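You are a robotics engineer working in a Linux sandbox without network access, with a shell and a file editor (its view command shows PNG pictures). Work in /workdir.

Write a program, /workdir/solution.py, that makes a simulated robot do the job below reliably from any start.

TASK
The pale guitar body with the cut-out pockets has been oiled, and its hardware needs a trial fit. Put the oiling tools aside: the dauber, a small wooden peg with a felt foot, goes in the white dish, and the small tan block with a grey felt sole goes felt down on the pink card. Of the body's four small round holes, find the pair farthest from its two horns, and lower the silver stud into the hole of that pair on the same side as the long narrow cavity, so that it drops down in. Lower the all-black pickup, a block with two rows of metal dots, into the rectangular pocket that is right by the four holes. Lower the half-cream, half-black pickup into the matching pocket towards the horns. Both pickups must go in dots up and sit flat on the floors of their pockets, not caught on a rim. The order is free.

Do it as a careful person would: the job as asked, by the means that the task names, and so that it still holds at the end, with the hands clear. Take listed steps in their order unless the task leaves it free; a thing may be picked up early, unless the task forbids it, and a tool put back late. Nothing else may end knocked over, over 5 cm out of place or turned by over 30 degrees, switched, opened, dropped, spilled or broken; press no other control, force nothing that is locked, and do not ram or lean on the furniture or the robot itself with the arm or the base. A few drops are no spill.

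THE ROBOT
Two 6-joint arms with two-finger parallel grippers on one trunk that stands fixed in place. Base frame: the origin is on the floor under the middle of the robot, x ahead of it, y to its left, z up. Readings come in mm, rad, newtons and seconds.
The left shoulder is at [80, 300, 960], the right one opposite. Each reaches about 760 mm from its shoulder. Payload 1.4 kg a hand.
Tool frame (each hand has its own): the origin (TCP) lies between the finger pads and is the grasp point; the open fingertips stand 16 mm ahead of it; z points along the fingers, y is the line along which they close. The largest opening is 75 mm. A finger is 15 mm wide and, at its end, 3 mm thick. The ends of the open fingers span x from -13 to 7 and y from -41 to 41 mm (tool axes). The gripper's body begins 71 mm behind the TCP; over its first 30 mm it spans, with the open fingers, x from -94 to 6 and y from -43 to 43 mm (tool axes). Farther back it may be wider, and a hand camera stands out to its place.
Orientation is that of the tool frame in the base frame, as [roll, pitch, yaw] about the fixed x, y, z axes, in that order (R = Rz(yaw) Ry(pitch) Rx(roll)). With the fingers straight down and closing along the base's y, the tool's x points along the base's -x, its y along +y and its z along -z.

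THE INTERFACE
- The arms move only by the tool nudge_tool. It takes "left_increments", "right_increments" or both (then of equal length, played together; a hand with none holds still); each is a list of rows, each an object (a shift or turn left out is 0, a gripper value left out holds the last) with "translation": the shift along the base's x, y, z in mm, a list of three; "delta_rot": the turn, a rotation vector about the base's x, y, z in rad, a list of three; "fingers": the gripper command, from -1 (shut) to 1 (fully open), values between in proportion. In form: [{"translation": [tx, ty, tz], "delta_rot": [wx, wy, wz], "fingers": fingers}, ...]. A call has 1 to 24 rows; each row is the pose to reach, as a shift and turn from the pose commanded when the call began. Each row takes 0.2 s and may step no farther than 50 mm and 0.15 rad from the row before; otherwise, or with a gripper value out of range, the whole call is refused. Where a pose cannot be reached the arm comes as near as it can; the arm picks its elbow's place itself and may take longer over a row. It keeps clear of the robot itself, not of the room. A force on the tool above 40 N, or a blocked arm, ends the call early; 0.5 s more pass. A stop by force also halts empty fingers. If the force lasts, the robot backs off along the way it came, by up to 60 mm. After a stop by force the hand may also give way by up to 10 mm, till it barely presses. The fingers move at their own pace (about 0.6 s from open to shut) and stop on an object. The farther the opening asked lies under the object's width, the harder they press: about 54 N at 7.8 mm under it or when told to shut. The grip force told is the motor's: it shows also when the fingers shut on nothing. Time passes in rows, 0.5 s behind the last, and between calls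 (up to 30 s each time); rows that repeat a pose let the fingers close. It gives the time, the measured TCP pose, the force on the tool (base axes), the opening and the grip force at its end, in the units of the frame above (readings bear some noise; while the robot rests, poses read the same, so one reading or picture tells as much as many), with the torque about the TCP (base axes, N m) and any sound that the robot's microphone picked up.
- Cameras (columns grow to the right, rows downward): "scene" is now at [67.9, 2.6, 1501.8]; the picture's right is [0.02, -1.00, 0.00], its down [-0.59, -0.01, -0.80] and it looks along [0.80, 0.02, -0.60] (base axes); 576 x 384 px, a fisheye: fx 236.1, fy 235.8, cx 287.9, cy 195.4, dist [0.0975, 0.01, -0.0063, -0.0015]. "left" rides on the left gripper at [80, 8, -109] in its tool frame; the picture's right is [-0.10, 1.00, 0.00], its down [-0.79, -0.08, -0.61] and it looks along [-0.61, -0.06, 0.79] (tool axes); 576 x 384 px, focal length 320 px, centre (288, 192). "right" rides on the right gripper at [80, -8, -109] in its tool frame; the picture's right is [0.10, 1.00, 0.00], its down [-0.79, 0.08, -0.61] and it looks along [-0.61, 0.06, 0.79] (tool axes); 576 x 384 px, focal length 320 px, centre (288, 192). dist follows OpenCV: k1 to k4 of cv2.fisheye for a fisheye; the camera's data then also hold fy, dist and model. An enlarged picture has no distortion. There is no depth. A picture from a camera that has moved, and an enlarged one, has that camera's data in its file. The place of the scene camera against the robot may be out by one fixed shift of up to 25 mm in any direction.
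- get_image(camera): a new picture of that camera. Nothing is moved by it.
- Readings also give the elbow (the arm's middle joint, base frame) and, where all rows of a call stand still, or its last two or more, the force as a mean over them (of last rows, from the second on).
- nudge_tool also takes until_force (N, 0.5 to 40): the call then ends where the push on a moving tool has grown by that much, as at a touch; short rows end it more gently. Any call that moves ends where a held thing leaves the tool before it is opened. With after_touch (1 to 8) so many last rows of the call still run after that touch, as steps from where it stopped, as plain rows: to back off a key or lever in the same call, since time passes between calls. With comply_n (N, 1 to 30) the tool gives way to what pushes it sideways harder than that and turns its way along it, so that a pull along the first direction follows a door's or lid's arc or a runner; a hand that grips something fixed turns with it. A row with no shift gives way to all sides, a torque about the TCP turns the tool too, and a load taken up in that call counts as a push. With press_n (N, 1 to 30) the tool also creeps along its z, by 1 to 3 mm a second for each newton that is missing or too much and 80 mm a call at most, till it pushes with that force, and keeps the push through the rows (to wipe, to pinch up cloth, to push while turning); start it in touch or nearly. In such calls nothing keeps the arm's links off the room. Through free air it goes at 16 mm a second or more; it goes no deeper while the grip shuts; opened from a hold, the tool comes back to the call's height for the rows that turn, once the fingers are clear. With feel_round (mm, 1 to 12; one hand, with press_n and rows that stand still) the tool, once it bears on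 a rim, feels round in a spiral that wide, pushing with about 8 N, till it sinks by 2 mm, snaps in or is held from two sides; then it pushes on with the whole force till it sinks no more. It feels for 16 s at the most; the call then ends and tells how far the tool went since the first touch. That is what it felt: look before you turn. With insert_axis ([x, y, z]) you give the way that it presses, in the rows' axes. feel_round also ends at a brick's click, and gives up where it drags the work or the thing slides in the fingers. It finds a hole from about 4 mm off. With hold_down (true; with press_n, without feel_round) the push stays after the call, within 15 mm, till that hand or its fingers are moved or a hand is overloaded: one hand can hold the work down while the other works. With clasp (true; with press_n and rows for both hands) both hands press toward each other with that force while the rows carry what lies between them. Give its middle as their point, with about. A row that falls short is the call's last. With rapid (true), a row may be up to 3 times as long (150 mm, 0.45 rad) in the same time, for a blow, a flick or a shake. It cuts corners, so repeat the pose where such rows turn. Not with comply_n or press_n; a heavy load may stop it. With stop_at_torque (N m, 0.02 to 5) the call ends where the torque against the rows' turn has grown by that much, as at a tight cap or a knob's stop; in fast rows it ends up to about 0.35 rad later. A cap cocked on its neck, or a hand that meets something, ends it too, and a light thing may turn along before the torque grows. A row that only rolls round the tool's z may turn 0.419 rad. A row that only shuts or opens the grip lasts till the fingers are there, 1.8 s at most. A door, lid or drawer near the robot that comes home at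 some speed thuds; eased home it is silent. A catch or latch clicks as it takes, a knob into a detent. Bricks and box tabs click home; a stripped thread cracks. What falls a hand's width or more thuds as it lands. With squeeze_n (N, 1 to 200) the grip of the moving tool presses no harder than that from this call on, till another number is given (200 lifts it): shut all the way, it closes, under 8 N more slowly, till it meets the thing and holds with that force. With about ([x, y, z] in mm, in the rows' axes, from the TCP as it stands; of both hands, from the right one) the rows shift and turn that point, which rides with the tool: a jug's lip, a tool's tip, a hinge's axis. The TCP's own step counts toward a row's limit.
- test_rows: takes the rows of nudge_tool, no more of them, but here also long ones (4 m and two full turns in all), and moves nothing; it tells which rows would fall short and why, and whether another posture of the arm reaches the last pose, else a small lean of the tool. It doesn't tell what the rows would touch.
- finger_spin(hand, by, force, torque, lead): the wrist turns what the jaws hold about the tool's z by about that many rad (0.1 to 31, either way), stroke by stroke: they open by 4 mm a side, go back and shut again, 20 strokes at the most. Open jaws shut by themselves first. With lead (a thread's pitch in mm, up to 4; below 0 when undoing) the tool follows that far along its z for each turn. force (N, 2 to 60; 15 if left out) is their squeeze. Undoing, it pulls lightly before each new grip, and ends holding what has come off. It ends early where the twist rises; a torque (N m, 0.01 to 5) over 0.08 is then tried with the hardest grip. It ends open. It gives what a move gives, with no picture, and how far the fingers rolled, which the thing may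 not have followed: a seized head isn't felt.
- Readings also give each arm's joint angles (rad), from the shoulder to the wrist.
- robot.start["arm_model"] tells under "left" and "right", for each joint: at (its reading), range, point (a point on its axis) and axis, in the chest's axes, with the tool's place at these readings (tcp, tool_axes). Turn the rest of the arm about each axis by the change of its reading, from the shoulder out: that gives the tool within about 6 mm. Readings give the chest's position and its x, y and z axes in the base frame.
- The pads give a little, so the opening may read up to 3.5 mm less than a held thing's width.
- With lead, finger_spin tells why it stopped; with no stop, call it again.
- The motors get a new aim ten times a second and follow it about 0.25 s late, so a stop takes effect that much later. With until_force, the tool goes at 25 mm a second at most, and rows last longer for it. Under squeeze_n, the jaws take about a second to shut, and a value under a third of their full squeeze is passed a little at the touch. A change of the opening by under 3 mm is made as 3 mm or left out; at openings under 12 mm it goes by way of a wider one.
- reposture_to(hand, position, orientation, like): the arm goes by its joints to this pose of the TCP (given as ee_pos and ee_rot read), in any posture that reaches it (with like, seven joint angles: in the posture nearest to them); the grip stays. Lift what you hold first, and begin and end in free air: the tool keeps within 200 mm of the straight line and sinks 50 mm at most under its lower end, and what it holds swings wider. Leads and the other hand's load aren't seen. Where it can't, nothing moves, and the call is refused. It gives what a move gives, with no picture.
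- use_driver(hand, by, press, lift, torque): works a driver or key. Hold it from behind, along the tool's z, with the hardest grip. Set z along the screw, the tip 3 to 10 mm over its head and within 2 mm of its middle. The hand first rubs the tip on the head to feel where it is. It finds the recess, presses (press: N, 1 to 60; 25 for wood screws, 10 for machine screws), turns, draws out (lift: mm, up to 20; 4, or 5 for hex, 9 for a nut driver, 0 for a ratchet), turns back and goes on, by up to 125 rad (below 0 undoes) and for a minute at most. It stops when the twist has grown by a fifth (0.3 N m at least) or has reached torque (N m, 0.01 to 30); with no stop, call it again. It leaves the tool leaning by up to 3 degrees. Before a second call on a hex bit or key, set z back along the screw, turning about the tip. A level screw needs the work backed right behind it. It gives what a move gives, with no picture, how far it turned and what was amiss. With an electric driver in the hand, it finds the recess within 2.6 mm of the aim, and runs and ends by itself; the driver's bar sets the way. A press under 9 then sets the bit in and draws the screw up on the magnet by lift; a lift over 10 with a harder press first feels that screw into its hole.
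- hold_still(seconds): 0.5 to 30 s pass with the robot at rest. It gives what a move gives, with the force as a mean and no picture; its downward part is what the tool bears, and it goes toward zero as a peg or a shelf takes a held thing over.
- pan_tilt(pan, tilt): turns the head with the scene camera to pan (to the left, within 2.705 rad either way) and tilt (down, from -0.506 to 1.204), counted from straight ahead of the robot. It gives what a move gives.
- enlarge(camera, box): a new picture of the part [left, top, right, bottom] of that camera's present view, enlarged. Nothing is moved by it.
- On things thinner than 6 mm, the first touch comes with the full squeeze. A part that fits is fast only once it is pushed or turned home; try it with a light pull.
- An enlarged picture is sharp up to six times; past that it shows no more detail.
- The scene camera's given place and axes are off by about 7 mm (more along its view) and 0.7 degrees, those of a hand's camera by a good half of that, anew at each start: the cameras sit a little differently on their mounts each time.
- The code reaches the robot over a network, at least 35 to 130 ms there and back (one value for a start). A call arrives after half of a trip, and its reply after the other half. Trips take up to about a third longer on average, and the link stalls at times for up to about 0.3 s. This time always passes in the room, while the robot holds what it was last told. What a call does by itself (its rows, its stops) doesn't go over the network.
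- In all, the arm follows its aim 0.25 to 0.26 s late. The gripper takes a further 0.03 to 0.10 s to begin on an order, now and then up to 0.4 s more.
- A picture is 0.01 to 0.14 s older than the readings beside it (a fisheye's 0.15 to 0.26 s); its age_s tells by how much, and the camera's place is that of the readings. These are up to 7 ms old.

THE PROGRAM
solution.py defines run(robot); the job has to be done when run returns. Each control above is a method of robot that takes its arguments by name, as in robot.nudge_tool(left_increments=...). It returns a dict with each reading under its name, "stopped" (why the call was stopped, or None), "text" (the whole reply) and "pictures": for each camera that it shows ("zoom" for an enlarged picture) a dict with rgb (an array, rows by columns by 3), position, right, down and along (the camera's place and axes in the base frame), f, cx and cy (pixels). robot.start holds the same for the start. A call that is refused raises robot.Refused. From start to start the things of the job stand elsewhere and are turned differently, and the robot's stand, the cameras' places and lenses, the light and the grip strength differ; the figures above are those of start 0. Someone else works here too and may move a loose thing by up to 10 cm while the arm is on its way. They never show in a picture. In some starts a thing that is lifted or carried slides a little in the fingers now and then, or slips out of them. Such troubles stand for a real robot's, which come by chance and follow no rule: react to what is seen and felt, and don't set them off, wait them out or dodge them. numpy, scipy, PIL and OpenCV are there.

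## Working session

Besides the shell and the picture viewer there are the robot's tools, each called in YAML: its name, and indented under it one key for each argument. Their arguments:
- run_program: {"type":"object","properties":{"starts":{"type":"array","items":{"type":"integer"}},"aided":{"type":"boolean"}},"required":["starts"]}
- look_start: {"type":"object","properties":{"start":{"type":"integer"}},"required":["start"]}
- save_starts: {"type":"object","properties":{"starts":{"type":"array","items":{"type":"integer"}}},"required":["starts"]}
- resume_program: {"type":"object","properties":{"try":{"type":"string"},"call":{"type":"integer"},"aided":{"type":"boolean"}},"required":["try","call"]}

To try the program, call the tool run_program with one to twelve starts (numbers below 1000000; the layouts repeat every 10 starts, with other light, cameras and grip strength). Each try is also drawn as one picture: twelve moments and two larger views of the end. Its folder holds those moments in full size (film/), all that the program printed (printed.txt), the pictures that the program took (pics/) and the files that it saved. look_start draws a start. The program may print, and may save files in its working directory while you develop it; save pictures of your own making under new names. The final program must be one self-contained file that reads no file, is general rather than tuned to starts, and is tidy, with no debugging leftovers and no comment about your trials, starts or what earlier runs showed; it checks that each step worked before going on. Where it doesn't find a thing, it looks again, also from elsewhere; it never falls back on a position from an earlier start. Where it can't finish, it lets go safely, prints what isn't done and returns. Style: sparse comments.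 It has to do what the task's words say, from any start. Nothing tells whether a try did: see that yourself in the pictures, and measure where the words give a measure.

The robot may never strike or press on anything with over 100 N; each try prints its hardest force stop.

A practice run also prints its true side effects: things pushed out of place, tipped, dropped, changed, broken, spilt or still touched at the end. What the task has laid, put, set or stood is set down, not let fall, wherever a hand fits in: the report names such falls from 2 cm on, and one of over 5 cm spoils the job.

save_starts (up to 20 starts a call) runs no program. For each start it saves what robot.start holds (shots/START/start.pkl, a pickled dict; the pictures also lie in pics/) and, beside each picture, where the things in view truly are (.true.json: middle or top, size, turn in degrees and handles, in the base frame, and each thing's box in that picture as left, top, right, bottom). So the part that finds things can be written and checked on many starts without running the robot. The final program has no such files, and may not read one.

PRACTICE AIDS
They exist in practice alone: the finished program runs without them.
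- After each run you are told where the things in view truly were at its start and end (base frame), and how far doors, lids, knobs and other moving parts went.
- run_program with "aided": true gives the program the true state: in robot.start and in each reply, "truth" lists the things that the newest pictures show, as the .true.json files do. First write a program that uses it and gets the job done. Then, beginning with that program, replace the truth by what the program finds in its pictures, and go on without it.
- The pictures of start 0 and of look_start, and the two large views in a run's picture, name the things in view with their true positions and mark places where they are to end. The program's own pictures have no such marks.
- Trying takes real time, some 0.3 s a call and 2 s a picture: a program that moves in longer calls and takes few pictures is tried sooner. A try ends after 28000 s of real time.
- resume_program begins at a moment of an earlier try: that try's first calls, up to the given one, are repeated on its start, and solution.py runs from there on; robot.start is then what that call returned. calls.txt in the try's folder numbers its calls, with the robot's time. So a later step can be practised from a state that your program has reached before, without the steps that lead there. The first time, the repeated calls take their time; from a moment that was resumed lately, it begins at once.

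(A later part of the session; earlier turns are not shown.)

```bash
cd /workdir/dev; cat parts/f_world.py
```

```text
# ---------------------------------------------------------------- what stands where

class World:
    """The bench as the head camera and the hand cameras see it."""

    CORNER, CELLS = np.array([320.0, -740.0]), (300, 740)  # the mapped area, 2 mm to the cell

    def __init__(self, robot):
        self.robot = robot
        self.things = make_things()
        self.dish = self.things[5]
        self.guitar = self.lens = self.plan = None
        self.pan, self.eye_errors = 0.0, {}
        cells = np.indices(self.CELLS).transpose(1, 2, 0)
        self.grid = np.dstack([self.CORNER + 2.0 * cells, np.full(self.CELLS, BENCH)])

    def ground(self, points):
        cell = np.clip(apply(inv(self.guitar), points)[..., :2] + 250.5, 0, 499).astype(int)
        return RELIEF[cell[..., 0], cell[..., 1]]

    def heights(self, margin, but=None):
        """Height map of the guitar and the known things, widened by the margin."""
        heights = self.ground(self.grid)
        for thing in self.things:
            if thing.T is not None and thing is not but:
                points = apply(thing.T, thing.shape.points)
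                corners = ((points[:, :2] - self.CORNER)[:, ::-1] / 2).round().astype(np.int32)
                patch = cv2.fillConvexPoly(np.zeros_like(heights), cv2.convexHull(corners), points[:, 2].max())
                heights = np.maximum(heights, patch)
        return widened(heights, margin / 2)

    def cell(self, points):
        cell = np.clip((points[..., :2] - self.CORNER) / 2 + 0.5, 0, np.array(self.CELLS) - 1).astype(int)
        return cell[..., 0], cell[..., 1]

    def taken(self, heights):
        """Map of where the bench is not bare."""
        tint = self.plan.sample(self.plan.tint, self.plan.pixels(apply(inv(self.plan.told), self.grid)))
        return np.uint8((np.abs(tint) > [0.45, 0.06, 0.08]).any(2) | (heights > BENCH + 1))

    def clearance(self, heights, points):
        return (points[..., 2] - heights[self.cell(points)]).min()

    def guitar_model(self, view, T):
        tall = [apply(thing.T, thing.shape.points) for thing in self.things if thing.T is not None]
        hidden = view.cover([apply(T @ inv(self.guitar), points) for points in tall if points[:, 2].max() > TOP + 3])
        return Edges(view, T, *GUITAR_EDGES, hidden)

    def model(self, thing, near, depth=np.inf):
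        """A thing's edges up to that depth behind its middle, less those that are hidden while it is near that pose."""
        def edges(view, T):
            points, directions, shades = thing.shape.outline(view, T)
            camera = T @ inv(near)
            eye, at = inv(camera)[:3, 3], apply(near, points)
            rays = at[:, None] + unit(eye - at)[:, None] * np.arange(5.0, 120, 4)[:, None]
            seen = (self.ground(rays) < rays[..., 2] + 1).all(1) & (points[:, :2] @ unit(inv(T)[:2, 3]) > -depth)
            if self.dish.T is not None and thing is not self.dish:
                wall = np.abs(np.linalg.norm(rays[..., :2] - self.dish.T[:2, 3], axis=2) - 35) < 3
                seen &= ~(wall & (rays[..., 2] < BENCH + DISH_HEIGHT)).any(1)
            nearer = np.linalg.norm((near[:3, 3] - eye)[:2]) - 15
            before = [apply(camera @ other.T, other.shape.points) for other in self.things
                      if other.T is not None and other is not thing and other.grips
                      and (np.linalg.norm((other.T[:3, 3] - eye)[:2]) < nearer or other.T[2, 3] > near[2, 3] + 1)]
            return Edges(view, T, points[seen], directions[seen], shades[seen], view.cover(before))
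        return edges

    # ---- head camera

    @property
    def eye_error(self):
        return self.eye_errors.get(self.pan, np.eye(4))

    def aim_head(self, pan):
        self.pan = pan
        self.robot.pan_tilt(pan=pan, tilt=0.8)
        self.lens = self.robot.get_image(camera="scene")["pictures"]["scene"]

    def head_view(self, centre, reach):
        """Enlarged picture of the head camera round a point."""
        lens = self.lens
        eye = View(lens).told @ self.eye_error
        seen = apply(inv(eye), centre)
        K = np.array([[lens["f"], 0, lens["cx"]], [0, lens["fy"], lens["cy"]], [0, 0, 1]])
        middle = cv2.fisheye.distortPoints((seen[:2] / seen[2]).reshape(1, 1, 2), K, np.array(lens["dist"]))[0, 0]
        half = max(1.05 * lens["f"] * reach / np.linalg.norm(seen), 36)
        middle = np.clip(middle, half, np.array(lens["rgb"].shape[1::-1]) - half)
        reply = self.robot.enlarge(camera="scene", box=[int(v) for v in np.r_[middle - half, middle + half]])
        return View(reply["pictures"]["zoom"])

    def take_tiles(self):
        return [self.head_view(np.array([580.0, y, BENCH]), 270) for y in (-150, 150, -480, 480)]

    def plan_view(self, tiles, eye):
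        """The tiles joined into one picture that looks straight down, a millimetre of bench to the pixel."""
        strips = []
        for first in range(0, 2 * self.CELLS[0] + 60, 60):
            x, y = np.mgrid[first:first + 60, :2 * self.CELLS[1]] + self.CORNER[:, None, None]
            seen = apply(inv(eye), np.dstack([x, y, np.full(x.shape, BENCH)]))
            total, weights = 0, 1e-6
            for tile in tiles:
                pixels = tile.pixels(seen)
                inset = np.clip(np.minimum(pixels, tile.size - 1 - pixels).min(-1), 0, None)
                weight = (inset * (tile.sample(tile.hidden, pixels) == 0))[..., None] ** 4
                total, weights = total + weight * tile.sample(tile.rgb, pixels), weights + weight
            strips.append(np.uint8(total / weights + 0.5))
        cy, cx = eye[:2, 3] - self.CORNER + 0.5
        view = View({"rgb": np.vstack(strips), "f": eye[2, 3] - BENCH, "cx": cx, "cy": cy, "position": eye[:3, 3],
                     "right": [0, 1, 0], "down": [1, 0, 0], "along": [0, 0, -1]})
        view.hidden = widened(np.uint8(~view.rgb.any(2)), 3)
        view.measure_tints(np.s_[140:420:4, 140:-140:4])
        return view

    def match_guitar(self, plan):
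        """Rough pose of the guitar, from sliding and turning its outline over the plan view."""
        cells = self.grid[::2, ::2] + [0, 0, TOP - BENCH]
        light = plan.sample(cv2.GaussianBlur(plan.tint[..., 0], (0, 0), 4), plan.pixels(apply(inv(plan.told), cells)))
        slope = np.dstack(np.gradient(light))
        slope = cv2.GaussianBlur(slope / (np.linalg.norm(slope, axis=2, keepdims=True) + 0.03), (0, 0), 1.2)
        slope = np.pad(slope, ((60, 60), (60, 60), (0, 0)))
        matches = []
        for yaw in np.arange(0, 360, 4) * DEG:
            points, directions = (part @ turn(yaw * UP).T for part in GUITAR_EDGES[:2])
            pattern = np.zeros((121, 121, 2), np.float32)
            np.add.at(pattern, tuple((points[:, :2].T / 4 + 60.5).astype(int)), np.cross(directions, UP)[:, :2])
            merit = cv2.matchTemplate(slope, pattern, cv2.TM_CCORR)
            matches.append((merit.max(), pose(cells[np.unravel_index(merit.argmax(), merit.shape)], yaw * UP)))
        return max(matches, key=lambda match: match[0])[1]

    def survey(self):
        """Looks over the whole bench. At each new pan the guitar, level and of known size, corrects the camera."""
        tiles = self.take_tiles()
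        eye, before = tiles[0].told @ self.eye_error, self.guitar
        for anew in (before is None, True):
            guess = self.match_guitar(self.plan_view(tiles, eye)) if anew else before
            camera, shift = (0.02, 10) if self.pan in self.eye_errors else (1, 3 if anew else 0.1)
            prior = spread([20 * camera] * 3, [0.7 * DEG * camera] * 3,
                           [shift, shift, 0.01], [1e-5, 1e-5, min(shift, 4) * DEG])
            found = fit(tiles[:2], self.guitar_model, lambda x: inv(nudged(eye, x[:6])) @ nudged(guess, x[6:]),
                        prior, [14, 14, 10, 10, 8, 6, 4, 3, 2])
            if found.share > 0.7:
                break
        else:
            raise Failed("the guitar body is not to be seen")
        self.eye_errors[self.pan] = inv(tiles[0].told) @ nudged(eye, found.x[:6])
        self.guitar = nudged(guess, found.x[6:])
        self.plan = self.plan_view(tiles, tiles[0].told @ self.eye_error)
        for thing in self.things:
            if thing.T is not None and thing.T[2, 3] > BENCH + 8:  # it rides on the guitar
                thing.T = self.guitar @ inv(before) @ thing.T

    def candidates(self, thing, plan, leeway):
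        """Poses at which the plan view has the thing's colours, the likeliest first."""
        step = 1 if thing.foot < 10 else 2
        spots = np.dstack([self.grid[..., :2], widened(self.ground(self.grid), thing.foot / 2)])[::step, ::step]
        seen = apply(inv(plan.told), spots).astype(np.float32)
        turns = [turn(yaw * UP) for yaw in np.arange(0, max(thing.period, DEG), 15 * DEG)]
        merit = np.zeros((len(turns), *spots.shape[:2]), np.float32)
        for points, tint, weight in thing.probes:
            likeness = plan.likeness(*TINTS[tint], leeway if weight > 0 else 1)
            for k, R in enumerate(turns):
                for offset in np.float32(points @ R.T @ plan.told[:3, :3]):
                    merit[k] += weight / len(points) * plan.sample(likeness, plan.pixels(seen + offset))
        best, found = merit.max(0), []
        for _ in range(16):
            at = np.unravel_index(best.argmax(), best.shape)
            found.append((best[at], pose(spots[at], turns[merit[(slice(None), *at)].argmax()])))
            best[np.linalg.norm(spots[..., :2] - spots[at][:2], axis=2) < 11] = -1
        return found

    def refine(self, thing, T, view, eye, reach=6):
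        """The thing's pose on its support near T, and the share of its edges that the view shows there."""
        scale = view.f / np.linalg.norm(T[:3, 3] - eye[:3, 3])
        prior = spread([reach, reach, 0.1], [1e-4, 1e-4, 8 * DEG if thing.period else 1e-4])
        problem = [view], self.model(thing, T), lambda x: inv(eye) @ nudged(T, x), prior
        fits = [fit(*problem, NEAR[4:])]
        fits += [fit(*problem, NEAR[2:], (int(reach * scale) + 2, 2), np.r_[np.zeros(5), yaw * DEG])
                 for yaw in ((0, 6, -6) if thing.period else (0,))]
        found = max(fits, key=lambda one: one.hits)
        return nudged(T, found.x), found.share * (found.hits > 12)

    def inspect(self, thing, T, arm):
        if arm:
            return self.refine(thing, T, self.hand_view(arm, apply(T, 2 * thing.shape.points)), arm.tool @ arm.mount)
        view = self.head_view(T[:3, 3], 90)
        return self.refine(thing, T, view, view.told @ self.eye_error)

    def search(self, thing, plan, leeway, arm=None):
        others = [one.T for one in self.things if one is not thing and one.T is not None and one.grips and thing.grips]
        rated = []
        for merit, T in self.candidates(thing, plan, leeway):
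            T, share = self.refine(thing, T, plan, plan.told)
            if merit > 0.2 and share > 0.4 and all(np.linalg.norm((T - other)[:3, 3]) > 19 for other in others):
                rated.append((merit + 2 * share, T))
        rated.sort(key=lambda entry: -entry[0])
        guesses = [T for rating, T in rated if rating > rated[0][0] - 0.45]
        return self.confirm(thing, guesses, 0.75 if arm else 0.6, arm)

    def confirm(self, thing, guesses, least, arm=None):
        """Sets the thing's pose by the guess that a close look, with the head's or a hand's camera, bears out best."""
        thing.T = None
        for guess in guesses:
            T, share = self.inspect(thing, guess, arm) if least < 0.93 else (None, 0)
            if share > least:
                thing.T, least = T, share + 0.08
        return thing.T is not None

    def evidence(self, thing):
        """How far each pixel of the plan view speaks for each of the thing's tints, and where new ones gather."""
        plan = self.plan
        same = plan.likeness(thing.plan.tint, (0.2, 0.05, 0.05))
        tints = np.dstack([plan.likeness(*TINTS[tint], 1.5) for tint in thing.shape.tints])
        known = plan.cover([apply(inv(plan.told) @ one.T, one.shape.points) for one in self.things
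                            if one.T is not None and one.grips and one is not thing])
        news, spots = cv2.GaussianBlur(tints[..., 0] * (1 - same) * (1 - 0.5 * known), (0, 0), 8), []
        least = max(0.4 * news.max(), 0.12)
        while news.max() > least and len(spots) < 3:
            row, column = np.unravel_index(news.argmax(), news.shape)
            cv2.circle(news, (int(column), int(row)), 45, 0, -1)
            spot = np.r_[self.CORNER + (row, column), BENCH]
            spots.append(spot + (plan.told[:3, 3] - spot) * 20 / plan.f)
        return 1.5 * tints - 0.5 * tints.sum(2, keepdims=True) - 0.3 * same[..., None] - 0.1, spots

    def overlap(self, thing, T, evidence, reach=0):
        """How much of the evidence the thing covers at best within reach of T, and its pose then."""
        plan, seen = self.plan, inv(self.plan.told) @ T
        corner = plan.pixels(apply(seen, thing.shape.middle)).round() - 60
        patch = plan.sample(evidence, corner - reach + np.indices((121 + 2 * reach,) * 2).T)
        merit = cv2.matchTemplate(patch, thing.shape.stencil(plan, seen, corner, 121), cv2.TM_CCORR)
        shift = np.array(np.unravel_index(merit.argmax(), merit.shape)) - reach
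        return merit.max(), pose(np.r_[shift * seen[2, 3] / plan.f, 0]) @ T

    def rests(self, thing, T, heights):
        """The poses on the head camera's line of sight through T at which the thing comes to lie on something."""
        ray = self.plan.told[:3, 3] - apply(T, thing.shape.middle)
        skin = apply(T, thing.shape.skin)
        shifts = np.outer(np.arange(BENCH - 2, TOP + 40) - skin[:, 2].min(), ray / ray[2])
        free = np.array([self.clearance(heights, skin + shift) > -0.5 for shift in shifts])
        return [pose(shift) @ T for shift in shifts[1:][free[1:] & ~free[:-1]]]

    def refine_fallen(self, thing, T, view, heights):
        """The thing's pose near T in any attitude, and the share of its edges that the view shows there."""
        eye, middle = view.told @ self.eye_error, pose(thing.shape.middle)
        ray = unit(eye[:3, 3] - T[:3, 3])
        for depth, reaches in ((7, [12, 12] + NEAR[:-1]), (1.5, NEAR[4:])):
            prior = spread([3] * 3, [10 * DEG] * 3) + (depth ** 2 - 9) * np.outer(*[np.r_[ray, 0, 0, 0]] * 2)
            found = fit([view], self.model(thing, T), lambda x: inv(eye) @ nudged(T @ middle, x) @ inv(middle),
                        prior, reaches)
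            T = nudged(T @ middle, found.x) @ inv(middle)
            T = min(self.rests(thing, T, heights), key=lambda rest: abs(rest[2, 3] - T[2, 3]), default=T)
        return T, found.share * (found.hits > 40)

    def search_fallen(self, thing, known):
        """Looks for the thing near its known poses, and in every attitude where its colour has newly turned up."""
        evidence, spots = self.evidence(thing)
        heights = -widened(-self.heights(0, but=thing), 2)
        views = [(self.head_view(T[:3, 3], 110), [T]) for T in (*known, thing.T) if T is not None]
        for spot in spots:
            guesses = []
            for leans, count in (((0, 90, 180), 16), ((22, 45, 68, 112, 135, 158), 30)):  # flat, or else propped up
                matches = [self.overlap(thing, pose(spot, R) @ pose(-thing.shape.middle), evidence, 30)
                           for R in thing.attitudes(leans)]
                for _, T in sorted(matches, key=lambda match: -match[0]):
                    if len(guesses) < count and not any(thing.alike(T, other) for other in guesses):
                        guesses.append(T)
            views.append((self.head_view(spot, 110), guesses))
        rated = []
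        for view, guesses in views:
            for T in (rest for guess in guesses for rest in self.rests(thing, guess, heights)):
                T, share = self.refine_fallen(thing, T, view, heights)
                under = heights[self.cell(apply(T, thing.shape.middle))]
                steady = abs(np.sin(2 * lean_of(T))) < 0.28 and apply(T, thing.shape.points)[:, 2].min() < under + 3
                rated.append((share + 0.2 * steady, self.overlap(thing, T, evidence)[0], T))
        most = max([1] + [covered for _, covered, _ in rated])
        rating, _, T = max(rated, key=lambda entry: entry[0] + 0.5 * entry[1] / most, default=(0, 0, None))
        if rating > 0.65:
            level = self.ground(apply(T, thing.shape.skin / 2)).max()
            thing.astray = lean_of(T) > 8 * DEG or abs(T[2, 3] - level) > 4
            if thing.astray:
                thing.T = T
            elif not self.confirm(thing, [pose([*T[:2, 3], level], bearing(T[:, 0]) * UP)], 0.55):
                thing.T, thing.astray = T, True

    def review(self, seats):
        """Finds each thing where it was or belongs, else anywhere on the bench, also with the head turned aside."""
        missing = list(self.things)
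        for pan, leeway in ((0.0, 1), (0.3, 2), (-0.3, 4)):
            self.aim_head(pan)
            try:
                self.survey()
            except Failed as why:
                print(why)
                continue
            for thing in list(missing):
                known = [thing.T] if thing.T is not None else []
                seat = [self.guitar @ seats[thing]] if thing in seats else []
                sunk = known and seat and np.linalg.norm((known[0] - seat[0])[:3, 3]) < 8  # its outline lies in shadow
                least = 0.55 if sunk else 0.7
                if not self.confirm(thing, known, least) and not self.confirm(thing, seat, 0.65):
                    self.search(thing, self.plan, leeway)
                    if thing.astray and thing.plan and not pan:
                        self.search_fallen(thing, known)
                if thing.T is not None:
                    thing.plan = thing.plan if pan else self.plan
                    missing.remove(thing)
            if not missing:
                return
        if self.guitar is None:
            raise Failed("there is no guitar body to work on")
        for thing in missing:
            thing.T = None

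    # ---- hand cameras

    def hand_view(self, arm, points=None):
        """A picture of the hand's camera, enlarged round the points if there are any."""
        if points is None:
            view = View(self.robot.get_image(camera=arm.side)["pictures"][arm.side])
        else:
            pixels = arm.lens.pixels(apply(inv(arm.tool @ arm.mount), points))
            low, high = pixels.min(0), pixels.max(0)
            half = arm.lens.size / 2 * np.clip(((high - low + 36) / arm.lens.size).max(), 0.2, 1)
            middle = np.clip((low + high) / 2, half, arm.lens.size - half)
            reply = self.robot.enlarge(camera=arm.side, box=[int(v) for v in np.r_[middle - half, middle + half]])
            view = View(reply["pictures"]["zoom"])
        view.hidden = view.cover([apply(inv(arm.mount), solid) for solid in hand_solids(arm.gap)], int(view.f / 120))
        return view

    def scout(self, arm, thing):
        """Searches the part of the bench that the hand's camera sees."""
        view = self.hand_view(arm)
        self.sight_guitar(arm, [view])
        return self.search(thing, self.plan_view([view], arm.tool @ arm.mount), 2, arm)

    def sight(self, arm, views, model, T, prior, reach):
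        """Fits a model standing near T together with the arm's errors. Returns its pose, or None if it isn't there."""
        reading = views[0].told @ inv(arm.told_mount)
        arm.arrive(reading)
        corrected, screws, n = arm.corrector(reading), arm.screws(reading), len(arm.error)

        def search(cov, twist):
            return best_fit(views, model, lambda x: inv(corrected(arm.error + x[:n]) @ arm.mount) @ nudged(T, x[n:]),
                            block_diag(cov, prior), (reach, 3), np.r_[np.zeros(n - 6), twist, np.zeros(6)])
        found = search(arm.cov, np.zeros(6))
        if found.share < 0.7:  # the wrist may have settled otherwise than it reads
            loose = screws * np.array([[0.2], [0.2], [0.3], [1.5], [1], [1]]) * DEG
            cov = arm.cov + block_diag(np.zeros((n - 6, n - 6)), loose.T @ loose + spread([3] * 3, [0] * 3))
            roll = np.r_[0, 0, 0, views[0].told[:3, 2]]
            twists = np.outer((0, 2, -2), screws[3]) if arm.calibrated else np.outer((3, -3, 6, -6), roll)
            other = max((search(cov, twist * DEG) for twist in twists), key=lambda result: result.hits)
            found = other if other.hits > 1.1 * found.hits else found
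        if found.share < 0.55 or found.hits < 25:
            return None
        arm.error, arm.cov = arm.error + found.x[:n], found.cov[:n, :n]
        return nudged(T, found.x[n:])

    def sight_guitar(self, arm, views, reach=18):
        prior = spread([0.2] * 3, [0.05 * DEG] * 3)
        return self.sight(arm, views, self.guitar_model, self.guitar, prior, reach) is not None

    def sight_thing(self, arm, thing, view, reach):
        prior = spread([reach / 2, reach / 2, 0.5], [0.2 * DEG, 0.2 * DEG, 6 * DEG if thing.period else 1e-4])
        if thing.astray:
            prior = spread([reach / 2] * 3, [reach / 2 * DEG] * 3)
        distance = np.linalg.norm(thing.T[:3, 3] - (arm.tool @ arm.mount)[:3, 3])
        T = self.sight(arm, [view], self.model(thing, thing.T), thing.T, prior, int(reach * view.f / distance))
        if T is None:
            return False
        level = pose([*T[:2, 3], thing.T[2, 3]], turn_between(thing.T, T)[2] * UP) @ pose(rot=thing.T[:3, :3])
        thing.T = T if thing.astray else level
        return True

    def sight_held(self, arm, view):
        """Measures how the thing lies in the fingers: between the pads it may slide down, and seldom swings."""
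        thing, pivot = arm.held, pose(PAD)
        own = inv(pivot) @ arm.first_hold
        last = twist_between(pivot, arm.hold @ inv(own))
        down = np.r_[-arm.tool[2, :3], 0, 0, 0]
        grazing = thing.period and unit((inv(arm.hold) @ arm.mount)[:3, 3] - thing.grip_height * UP)[2] < 0.3
        model = self.model(thing, arm.tool @ arm.hold, 0 if grazing else np.inf)  # a far edge then blurs into the near
        problem = [view], model, lambda x: inv(arm.mount) @ nudged(pivot, x) @ own
        firm, loose = (spread([3, 0.5, 3], np.array([1.2, swing, 1.2]) * DEG) for swing in (0.15, 2))
        millimetre = int(view.f / 130)
        fits = [fit(*problem, firm, [millimetre + 2] * 2 + NEAR[2:], start=last + slide * down)
                for slide in np.arange(-1.5, 10, 1.5)]
        fits.append(best_fit(*problem, loose, (8 * millimetre, 3), last))
        fits = [one for one in fits if one.share > 0.5 and one.hits > 25]
        if not fits:
            raise Failed(f"the {thing.name} does not lie in the fingers as it should")
        found = max(fits, key=lambda one: one.merit - min(np.linalg.norm((one.x - last)[:3]) / 25, 0.12)
                    - 0.03 * (one.x[4] / DEG) ** 2)
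        arm.hold = nudged(pivot, found.x) @ own
        thing.T = arm.tool @ arm.hold

    def sight_swing(self, arm):
        """Measures how far a thing that hangs clear has swung between the pads."""
        thing, pivot = arm.held, pose(PAD)
        view = self.hand_view(arm, apply(thing.T, 1.1 * thing.shape.points))
        model, down = self.model(thing, thing.T), np.r_[-arm.tool[2, :3], 0, 0, 0]
        prior, reaches = spread([3, 0.5, 3], np.array([1.2, 0.15, 1.2]) * DEG), [int(view.f / 130) + 2] * 2 + NEAR[2:]
        rated = []
        for degrees, slide in itertools.product(range(-18, 19, 3), (-1.5, 0, 1.5, 3)):
            own = pose(rot=[0, degrees * DEG, 0]) @ inv(pivot) @ arm.first_hold
            found = fit([view], model, lambda x: inv(arm.mount) @ nudged(pivot, x) @ own, prior, reaches,
                        start=slide * down)
            rated.append((found.merit - np.linalg.norm(found.x[:3]) / 50 - abs(degrees) / 250, own, found.x))
        _, own, x = max(rated, key=lambda entry: entry[0])
        arm.first_hold, arm.hold = pivot @ own, nudged(pivot, x) @ own
        thing.T = arm.tool @ arm.hold

    def sight_seated(self, arm, thing, play):
        """Measures how high and how level a thing lies in an opening that leaves it so much play."""
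        view = self.hand_view(arm, apply(thing.T, 1.3 * thing.shape.points))
        self.sight_guitar(arm, [self.hand_view(arm), view])
        prior = spread([play, play, 3], [play * DEG] * 3)
        T = self.sight(arm, [view], self.model(thing, thing.T), thing.T, prior, int(view.f / 30))
        if T is not None:
            thing.T = T

    def calibrate(self, arm):
        """Finds the hand's camera against its own fingers, then the arm's errors against the guitar."""
        offset = self.guitar[:3, 3] - arm.shoulder
        at = arm.shoulder + unit(offset * [1, 1, 0]) * min(np.linalg.norm(offset[:2]) - 150, 470)
        for height in (110, 80, 140):
            arm.move(arm.eased(pose([*at[:2], TOP + height], hand_axes(arm.azimuth(at), 25 * DEG))), gap=75)
            view = self.hand_view(arm)
            hidden, view.hidden = view.hidden, np.zeros_like(view.hidden)
            edges = finger_edges(arm.gap)
            found = fit([view], lambda v, T: Edges(v, T, *edges), lambda x: inv(nudged(arm.told_mount, x)),
                        spread([5] * 3, [0.4 * DEG] * 3), [20, 20, 14, 10, 8, 6, 4, 3, 2], (20, 2))
            if found.share > 0.6:
                arm.mount, view.hidden = nudged(arm.told_mount, found.x), hidden
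                if self.sight_guitar(arm, [view], 66):
                    arm.calibrated = True
                    return
        raise Failed(f"the {arm.side} hand's camera does not find its bearings")
```

```bash
cd /workdir/dev; cut -c1-200 parts/d_models.py | head -150; cat tracer.py res.py build.sh; sed -n 170,195p ../runs/066_start106/calls.txt; cat ../runs/066_start106/printed.txt
```

```text
# ---------------------------------------------------------------- the things of the job, each in its own frame

BENCH, TOP, FLOOR = 900.0, 942.0, 924.0  # heights of the bench, the guitar's top and its pickup pockets' floors
DISH_HEIGHT = 36.3
ANY, LIGHTER, DARKER = (0, 0, 0), (1, 0, 0), (-1, 0, 0)

# Edge of the guitar's top face in tenths of a millimetre; the horns point along -y, the long cavity lies at -x.
CONTOUR = np.array([pair.split(",") for pair in """
1004,-2159 1043,-2138 1079,-2111 1100,-2090 1136,-2043 1157,-2003 1179,-1948 1193,-1890 1203,-1816 1204,-1741
1198,-1667 1187,-1608 1156,-1493 1098,-1340 1001,-1122 980,-1066 959,-995 939,-893 931,-803 932,-744 942,-655 967,-554
998,-470 1029,-402 1086,-297 1231,-54 1319,102 1394,248 1438,342 1503,509 1540,622 1584,780 1609,882 1632,1014
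1644,1117 1646,1207 1639,1311 1623,1399 1595,1499 1543,1623 1485,1727 1395,1846 1333,1910 1287,1948 1226,1991
1161,2028 1107,2054 1010,2090 909,2119 763,2146 644,2159 510,2168 331,2171 123,2167 -100,2169 -500,2155 -653,2138
-756,2123 -844,2104 -972,2066 -1056,2034 -1110,2009 -1163,1981 -1226,1941 -1274,1906 -1342,1847 -1394,1794 -1432,1748
-1475,1687 -1535,1584 -1578,1489 -1602,1419 -1618,1361 -1639,1244 -1645,1169 -1646,1095 -1643,1020 -1630,902 -1604,770
-1555,598 -1495,446 -1421,299 -1337,159 -1278,72 -1127,-132 -1061,-231 -1025,-296 -993,-363 -978,-405 -962,-463
-955,-507 -953,-581 -958,-641 -967,-685 -997,-784 -1059,-936 -1079,-992 -1094,-1050 -1105,-1109 -1108,-1183
-1104,-1243 -1086,-1315 -1057,-1383 -1025,-1434 -985,-1478 -963,-1497 -912,-1529 -884,-1539 -830,-1450 -771,-1383
-725,-1345 -688,-1320 -647,-1301 -605,-1287 -531,-1277 -487,-1281 -443,-1291 -402,-1309 -366,-1335 -336,-1368
-314,-1407 -303,-1412 -301,-1397 -317,-1234 -328,-1223 -370,-1208 -383,-1200 -389,-1187 -402,-1128 -413,-1119
-442,-1111 -468,-1097 -528,-1092 -587,-1100 -615,-1109 -653,-1132 -721,-1190 -749,-1200 -808,-1208 -837,-1202
-893,-1182 -935,-1139 -950,-1114 -957,-1055 -953,-1025 -924,-957 -868,-909 -797,-885 -784,-878 -775,-866 -770,-852
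-769,-345 -772,-301 -884,-8 -931,68 -942,78 -1034,127 -1053,150 -1141,450 -1157,474 -1213,525 -1227,550 -1246,607
-1232,740 -1233,770 -1319,1055 -1319,1070 -1308,1098 -1266,1160 -1244,1179 -1088,1230 -1058,1233 -1044,1229 -984,1185
-973,1174 -960,1148 -644,122 -633,94 -624,82 -611,75 -597,71 -567,69 -552,72 -526,85 -454,104 -445,116 -420,202
-411,214 -398,221 -383,224 273,239 303,236 315,229 325,217 331,188 329,128 336,116 379,105 391,96 399,83 401,68 401,9
396,-20 385,-31 372,-37 342,-41 329,-49 323,-153 317,-166 305,-176 292,-181 262,-184 -423,-202 -498,-198 -572,-210
-585,-217 -595,-228 -602,-257 -604,-734 -598,-748 -588,-759 -575,-766 -441,-777 -292,-778 -39,-769 274,-767 304,-769
318,-774 329,-784 335,-798 339,-827 339,-872 346,-885 390,-893 404,-899 415,-909 421,-923 425,-952 424,-1012 420,-1026
411,-1038 398,-1045 383,-1048 353,-1048 343,-1057 340,-1146 327,-1173 315,-1182 300,-1185 241,-1182 226,-1186
224,-1201 228,-1305 228,-1663 231,-1678 247,-1680 306,-1676 351,-1677 454,-1690 512,-1705 568,-1725 662,-1771
723,-1814 768,-1853 808,-1897 853,-1956 883,-2008 907,-2062 925,-2119 933,-2163 946,-2171 961,-2173
""".split()], float) / 10
HOLES = np.array([[-47.0, 85.6], [34.4, 87.3], [-42.6, 41.5], [31.1, 49.3]])
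HOLE_RADIUS = 4.9

# Seen edges of one finger in the tool's frame, with y counted outward from its pad.
FINGER = np.array([[5.99, 25.02, -53.7], [5.78, 7.59, -11.8], [5.62, 2.79, 15.63], [5.27, 0, 15.07], [-5.99, 0, 15.0],
                   [-26.58, 0.24, -9.74]])


def guitar_edges(step):
    rims = [closed(ring(HOLE_RADIUS, 0, hole)[::-1]) for hole in HOLES]
    lines = [along(closed(np.c_[CONTOUR, np.zeros(len(CONTOUR))]), step)] + [along(rim, step / 2) for rim in rims]
    points, directions = (np.vstack(column) for column in zip(*lines))
    return points, -directions, np.tile(DARKER, (len(points), 1)).astype(float)


GUITAR_EDGES = guitar_edges(3.0)
BRIDGE_POCKET = pose((-5.4, 1.3, FLOOR - TOP), 0.5 * DEG * UP)
NECK_POCKET = pose((-4.2, -97.2, FLOOR - TOP), 0.4 * DEG * UP)
STUD_HOLE = pose((-47.0, 84.4, 916 - TOP))


def guitar_relief():
    """Heights over the guitar's own frame, a millimetre to the cell, with its origin at cell (250, 250)."""
    top = cv2.fillPoly(np.zeros((500, 500), np.uint8), [(CONTOUR[:, ::-1] + 250).round().astype(np.int32)], 1)
    body = cv2.morphologyEx(top, cv2.MORPH_CLOSE, cv2.getStructuringElement(cv2.MORPH_ELLIPSE, (61, 61)))
    relief = np.where(body, 911.0, BENCH)
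    relief[208:284, 230:274] = relief[210:285, 131:174] = FLOOR
    relief[219:274, 72:162] = 911.0
    return np.where(top, TOP, relief).astype(np.float32)


RELIEF = guitar_relief()

# Tints against the bench's colour (logarithms of green, red over green, blue over green) and their spreads.
TINTS = {"orange": ((-0.7, 0.22, -0.46), (0.5, 0.09, 0.11)), "tan": ((-0.05, 0.08, -0.22), (0.25, 0.05, 0.07)),
         "white": ((-0.15, -0.09, 0.06), (0.25, 0.035, 0.035)), "pink": ((-0.08, 0.2, 0.24), (0.4, 0.12, 0.08)),
         "black": ((-1.15, -0.09, 0.11), (0.7, 0.06, 0.06)), "cream": ((0.2, -0.06, 0.01), (0.22, 0.12, 0.14)),
         "chrome": ((-0.5, -0.09, 0.06), (0.7, 0.045, 0.045)), "steel": ((-0.5, -0.01, -0.01), (0.22, 0.06, 0.06)),
         "wood": ((-0.3, 0.17, -0.38), (0.5, 0.12, 0.16)), "grey": ((-0.1, -0.09, 0.04), (0.45, 0.04, 0.05))}
WOOD = (0.3, -0.3, -0.9)


class Thing:
    """period: the turn about its upright after which it looks the same (0 if round). probes: (points, tint, weight).

    grips: (heading in its own frame, width, distance short of its middle), taken at grip_height.
    astray: it has fallen, so that it may lie any way up and on anything. plan: the last plan view that showed it.
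    """

    def __init__(self, name, shape, probes, period, foot, grips=(), grip_height=0.0):
        self.name, self.shape, self.probes, self.period, self.foot = name, shape, probes, period, foot
        self.grips, self.grip_height = grips, grip_height
        self.T, self.astray, self.plan = None, False, None

    def attitudes(self, leans):
        spins = np.arange(0, max(self.period, DEG), 45 * DEG)
        return [turn(yaw * DEG * UP) @ turn([lean * DEG, 0, 0]) @ turn(spin * UP)
                for lean in leans for spin in (spins if lean % 180 else [0]) for yaw in range(0, 360, 15)]

    def alike(self, A, B):
        """Whether the thing looks much the same in two attitudes."""
        between = inv(A) @ B
        spin = wrap(bearing(between[:, 0]) * 2 * np.pi / self.period) * self.period / (2 * np.pi) if self.period else 0
        return max(lean_of(between), abs(spin)) < 20 * DEG


def pickup(name, half):
    marks = [(ring(2.4, 18.4, (9.93 * i, y), 10), ANY, 0.25, 1) for i in np.arange(6) - 2.5 for y in (-8.65, 8.65)]
    rim = np.roll(rounded(65.7, 16.7, 8.35, 18.4, 8.7), 3, 0)[:16]
    marks.append((np.vstack([rim, rim * [-1, -1, 1]]), ANY, -0.12, 0.45))
    solids = [(slab(66, 33.5, 6.8, 1.6, 15.8), LIGHTER, "black")]
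    solids += [(slab(65.7, 16.7, 8.35, 15.8, 18.4, y), LIGHTER if tint == "black" else ANY, tint)
               for y, tint in ((-8.7, "black"), (8.7, half))]
    rows = [box((-27, -10, 10, 27), (4 * side, 13 * side), [18.4]) for side in (-1, 1)]
    if half == "black":
        probes = [(slab(60, 28, 7, 4, 18.4)[::2], "black", 1), (np.vstack(rows), "cream", -0.7)]
    else:
        probes = [(rows[0], "black", 0.5), (rows[1], "cream", 0.5), (rows[1], "black", -0.7)]
    probes.append((rounded(96, 66, 25, 9)[::2], "black", -1.3))
    return Thing(name, Shape(solids, marks, [(slab(66.5, 34, 3, 0, 1.6), ANY, "grey")]), probes,
                 np.pi if half == "black" else 2 * np.pi, 12, ((0, 34, 0), (0, 34, 14), (np.pi / 2, 66, 0)), 19.5)


def make_things():
    stud = Shape([(lathe((6.45, 31.8), (6.45, 34.6), (3.7, 36.5)), ANY, "chrome"),
                  (lathe((3.2, 24.9), (3.2, 31.8)), ANY, "chrome"),
                  (lathe((3.9, 0), (4.55, 1), (4.55, 24.9)), ANY, "chrome")])
    dauber = Shape([(lathe((13, 10), (13, 17.7), (11.4, 20.5), (7.7, 25.7)), WOOD, "wood"),
                    (lathe((7, 25.7), (8.95, 59.8), (5.2, 63.8)), WOOD, "wood"),
                    (lathe((13, 0), (13, 10)), ANY, "grey")])
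    block = Shape([(np.vstack([slab(52.5, 31.5, 0.5, 6, 32), slab(59.2, 38.2, 3.2, 10, 28)]), WOOD, "wood"),
                   (slab(60, 40, 1.5, 0, 6), ANY, "grey")])
    round_block = np.vstack([box((-38, 38), (-12, 12), [32]), box([0], (-28, 28), [32])])
    dish = Shape([(lathe((26.4, 0), (36, 31)), ANY, "white"), (lathe((37.9, 31), (37.9, DISH_HEIGHT)), None, "white")],
                 [(ring(37.4, DISH_HEIGHT, count=48), (-0.8, 0.3, 0.5), 0.25, 1)])
    card = Shape([(slab(127, 76, 0.5, 0.5, 1.8), (0, -0.8, 0.6), "pink")])
    return (
        Thing("dauber", dauber, [(box([0], [0], (22, 32, 42, 52, 62)), "orange", 1),
                                 (box([0], (-18, 18), (40, 60)), "orange", -1)], 0, 0, ((0, 17.5, 0),), 53),
        Thing("felt block", block, [(box((-22, 0, 22), (-12, 12), [32]), "tan", 1), (round_block, "tan", -1)],
              np.pi, 12, ((0, 39, 0), (np.pi / 2, 59, 0)), 23),
        pickup("cream and black pickup", "cream"),
        pickup("black pickup", "black"),
        Thing("stud", stud, [(box([0], [0], (4, 9, 14, 19)), "steel", 0.5), (ring(3, 36, count=4), "chrome", 0.5),
                             (box([0], (-10, 10), (10, 20)), "steel", -0.4), (ring(11, 36, count=6), "chrome", -0.5)],
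              0, 0, ((0, 13, 0),), 33.2),
        Thing("white dish", dish, [(np.vstack([ring(12, 36, count=4), ring(27, 36, count=8)]), "white", 1),
                                   (ring(50, 36, count=8), "white", -1)], 0, 12),
        Thing("pink card", card, [(box((-55, 0, 55), (-30, 30), [2]), "pink", 1),
                                  (box((-75, 0, 75), (-50, 50), [2]), "pink", -1)], np.pi, 12))


# ======== development trace (not part of the final program)
import functools, pickle as _pk, time as _time, traceback as _tb
np.set_printoptions(precision=1, suppress=True, linewidth=200)
_log = open("trace.txt", "w", buffering=1)
_n = [0]
_rec = []
def _say(*a):
    _log.write(" ".join(map(str, a)) + "\n")
_fit = fit
def fit(views, model, place, prior, reaches, shift=None, start=None):
    r = _fit(views, model, place, prior, reaches, shift, start)
    _last[:] = [views, model, place(r.x), r, place(np.zeros(len(r.x)))]
    if _best[0] is None or r.hits > _best[0][3].hits: _best[0] = list(_last)
    return r
_last = []; _best = [None]
def _shot(tag):
    if _best[0] is None: return ""
    views, model, T, r, T0 = _best[0]
    ims = []
    for v in views[:2]:
        im = v.rgb[..., ::-1].copy()
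        for TT, c in ((T0, (255, 128, 0)), (T, (0, 0, 255))):
            e = model(v, TT)
            for u in e.pixels[::1 if TT is T else 3]: cv2.circle(im, (int(u[0] * 16), int(u[1] * 16)), 9, c, -1, cv2.LINE_AA, 4)
        ims.append(im)
    _n[0] += 1
    if tag != "inspect" or r.share < 0.8: cv2.imwrite("fit_%03d_%s.jpg" % (_n[0], tag), np.hstack(ims), [1, 88])
    d = twist_between(T0, T)
    return "#%d share %.2f hits %d moved(cam) %s %s" % (_n[0], r.share, r.hits, d[:3], d[3:] / DEG)
def _pack(v):
    if isinstance(v, View): return ("view", cv2.imencode(".png", v.rgb)[1].tobytes(), v.f, v.centre, v.told, cv2.imencode(".png", v.hidden)[1].tobytes())
    if isinstance(v, Thing): return ("thing", v.name)
    if isinstance(v, Arm): return ("arm", v.side, {k: _pack(getattr(v, k)) for k in ("told_mount", "mount", "error", "cov", "last_look", "play", "held", "hold", "first_hold", "lens")}, {k: x for k, x in v.state.items() if k != "pictures"})
    if isinstance(v, list): return [_pack(x) for x in v]
    return v
def _snap(name, w, a, k):
    _pk.dump(dict(name=name, guitar=w.guitar, eye_error=w.eye_error, things={t.name: t.T for t in w.things}, args=[_pack(x) for x in a], kw=k), open("snap_%03d.pkl" % (_n[0] + 1), "wb"))
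def _wrap(cls, name, after):
    f = getattr(cls, name)
    @functools.wraps(f)
    def g(self, *a, **k):
        if name.startswith(("sight_", "inspect", "survey")): _best[0] = None
        out = err = None
        if name.startswith("sight_"): _snap(name, self, a, k)
        try:
            out = f(self, *a, **k); return out
        except Exception as e:
            err = e; raise
        finally:
            try: after(self, a, k, out, err)
            except Exception: _say("trace error", _tb.format_exc())
    setattr(cls, name, g)
_W = [None]
def _rel(T):
    T = inv(_W[0].guitar) @ T
    return "%s yaw %.1f lean %.1f" % (T[:3, 3], bearing(T[:, 0]) / DEG, lean_of(T) / DEG)
def _tool(arm, T=None):
    T = inv(_W[0].guitar) @ (arm.tool if T is None else T)
    return "%s head %.1f tilt %.1f roll %.1f" % (T[:3, 3], bearing(T[:, 1]) / DEG - 90, np.arccos(-T[2, 2]) / DEG, np.arcsin(T[2, 1]) / DEG)
_wrap(World, "survey", lambda s, a, k, o, e: (_W.__setitem__(0, s), _say("survey", _shot("survey"), s.guitar[:3, 3] if s.guitar is not None else None, e or "")))
_wrap(World, "inspect", lambda s, a, k, o, e: _say("inspect", a[0].name, _shot("inspect"), _rel(o[0]) if o else e))
_wrap(World, "sight_guitar", lambda s, a, k, o, e: (_say("  guitar", o, _shot("guitar"), "tool", _tool(a[0])), _rec.append((a[0].side, o, a[0].last_look, a[0].corrected(a[0].last_look), _best[0][3].hits if _best[0] else 0)), _pk.dump(_rec, open("looks.pkl", "wb"))))
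_wrap(World, "sight_thing", lambda s, a, k, o, e: _say("  thing", a[1].name, _shot("thing"), _rel(a[1].T), o, e or ""))
_wrap(World, "sight_held", lambda s, a, k, o, e: _say("  held", _shot("held"), _rel(a[0].tool @ a[0].hold), "pad in thing", apply(inv(a[0].hold), PAD), e or ""))
_wrap(World, "sight_swing", lambda s, a, k, o, e: _say("SWING", _rel(a[0].held.T), e or ""))
_wrap(World, "calibrate", lambda s, a, k, o, e: _say("calibrated", a[0].side, twist_between(a[0].told_mount, a[0].mount)[:3], a[0].error[:3], a[0].error[11:14], a[0].error[14:17] / DEG, e or ""))
_wrap(Arm, "send", lambda s, a, k, o, e: _say("    send", s.side[0], len(a[0]), "t", s.state["time_s"], "miss", twist_between(a[0][-1], s.reading)[:3], "gap", s.gap, "F", s.state[s.side + "_contact_force"], "room %.2f" % s.posture(s.reading)[1], _tool(s) if _W[0] else "", s.state["stopped"] or "", [l for l in s.state["text"].split("\n") if "sound" in l or "short" in l or "reach" in l] or ""))
_wrap(Job, "choose", lambda s, a, k, o, e: _say("choose", a[0].name, e or (o[0].arm.side, "%.1f %.1f" % (o[0].cost, _pl(o).cost if _pl(o) else 0), _tool(o[0].arm, o[0].tool), _pl(o) and _tool(o[0].arm, _pl(o).tool), _pl(o) is not None and o[1].args[1] is not None and _rel(o[1].args[1]))))
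def _pl(o): return o[1].args[0] if o[1].func.__name__ == "put" else None
_wrap(World, "search_fallen", lambda s, a, k, o, e: _say("PRINT FALLEN", a[0].name[:6], a[0].T is not None and _rel(a[0].T), a[0].astray, e or ""))
_wrap(Job, "lay", lambda s, a, k, o, e: _say("PRINT LAY", _tool(a[0], a[1]), e or ""))
_wrap(Job, "drag", lambda s, a, k, o, e: _say("PRINT DRAG", a[1].round(), e or ""))
for _name in ("take", "put", "put_back", "insert_pickup", "start_stud", "press_home", "set_down"):
    _wrap(Job, _name, lambda s, a, k, o, e, _name=_name: _say(_name, e or "ok"))
_wrap(World, "sight_seated", lambda s, a, k, o, e: _say("seated", a[1].name, _shot("seated"), a[1].T is not None and _rel(a[1].T)))
def _look(s, a, k, o, e):
    arm, goal = a
    if arm.held is None or e: return
    T = arm.tool @ arm.hold; eye = (arm.tool @ arm.mount)[:3, 3]
    r = unit((T[:3, 3] - eye) * [1, 1, 0]); m = twist_between(goal, T)
    _say("LOOK", arm.held.name[:6], "along %.2f across %.2f over %.2f" % (m[:3] @ r, m[:3] @ np.cross(UP, r), m[2]), "rot", m[3:] / DEG, "elev %.0f" % (np.arcsin(unit(eye - T[:3, 3])[2]) / DEG), "slide", twist_between(pose(PAD), arm.hold @ inv(arm.first_hold) @ pose(PAD)) / [1, 1, 1, DEG, DEG, DEG])
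_wrap(Job, "look", _look)
_wrap(Arm, "press", lambda s, a, k, o, e: _say("PRESS", np.round(a[:2], 1), "F", s.state[s.side + "_contact_force"], s.state["stopped"] or "", e or ""))
_wrap(Job, "hover", lambda s, a, k, o, e: _say("HOVER", o, e or ""))
def _truth(s, a, k, o, e):
    r = s.robot.get_image(camera=a[0].side) if "truth" in s.robot.start else {}
    t = r.get("truth")
    if t:
        if isinstance(t, dict): t = sum((v if isinstance(v, list) else [v] for v in t.values()), [])
        _say("TRUE", [(x["name"], x.get("centre") or x.get("top"), x.get("tilt")) for x in t if x["name"] in ("bridge stud", "lower tailpiece hole")])
_wrap(Job, "sunk", _truth)
_print = print
def print(*a, **k):
    _print(*a, **k)
    if "file" not in k: _print("PRINT", *a, file=_log)
_run = run
def run(robot):
    try: _run(robot)
    except Exception: _say(_tb.format_exc()); _print("CRASH", _tb.format_exc(-2)[-400:])


_run2 = run
def run(robot):
    r = robot.hold_still(seconds=0.5)
    pics = {s: robot.get_image(camera=s)["pictures"][s] for s in ("left", "right")}
    robot.start.update(r); robot.start["pictures"] = pics
    _run2(robot)
#!/bin/bash
cd /workdir/dev; python3 mkmodels.py
if [ "$1" = final ]; then cat parts/*.py > ../solution.py; else cat parts/*.py tracer.py > ../solution.py; fi
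python3 -m pyflakes ../solution.py 2>/dev/null; python3 -c "import ast;ast.parse(open('../solution.py').read())"
170 210.7 s enlarge
171 220.7 s nudge_tool
172 222.3 s nudge_tool
173 222.4 s get_image
174 222.6 s enlarge
175 224.7 s nudge_tool
176 226.1 s nudge_tool
177 226.2 s enlarge
178 227.8 s nudge_tool
179 228.0 s enlarge
180 229.5 s nudge_tool
181 231.0 s nudge_tool
182 232.4 s nudge_tool
183 233.8 s nudge_tool
184 235.3 s nudge_tool
185 236.7 s nudge_tool
186 238.1 s nudge_tool
187 239.8 s nudge_tool
188 241.5 s nudge_tool
189 242.8 s nudge_tool
190 244.4 s hold_still
191 245.9 s nudge_tool
192 251.3 s nudge_tool
193 252.7 s nudge_tool
194 253.8 s pan_tilt
195 253.9 s get_image
the left arm was stopped: stopped in row 1 (left hand): the held thing left the tool; the commanded pose is now the measured one
the black pickup slipped out of the fingers
no arm can right the black pickup
no arm can right the black pickup
no arm can right the black pickup
no arm can right the black pickup
Not in place: black pickup
```

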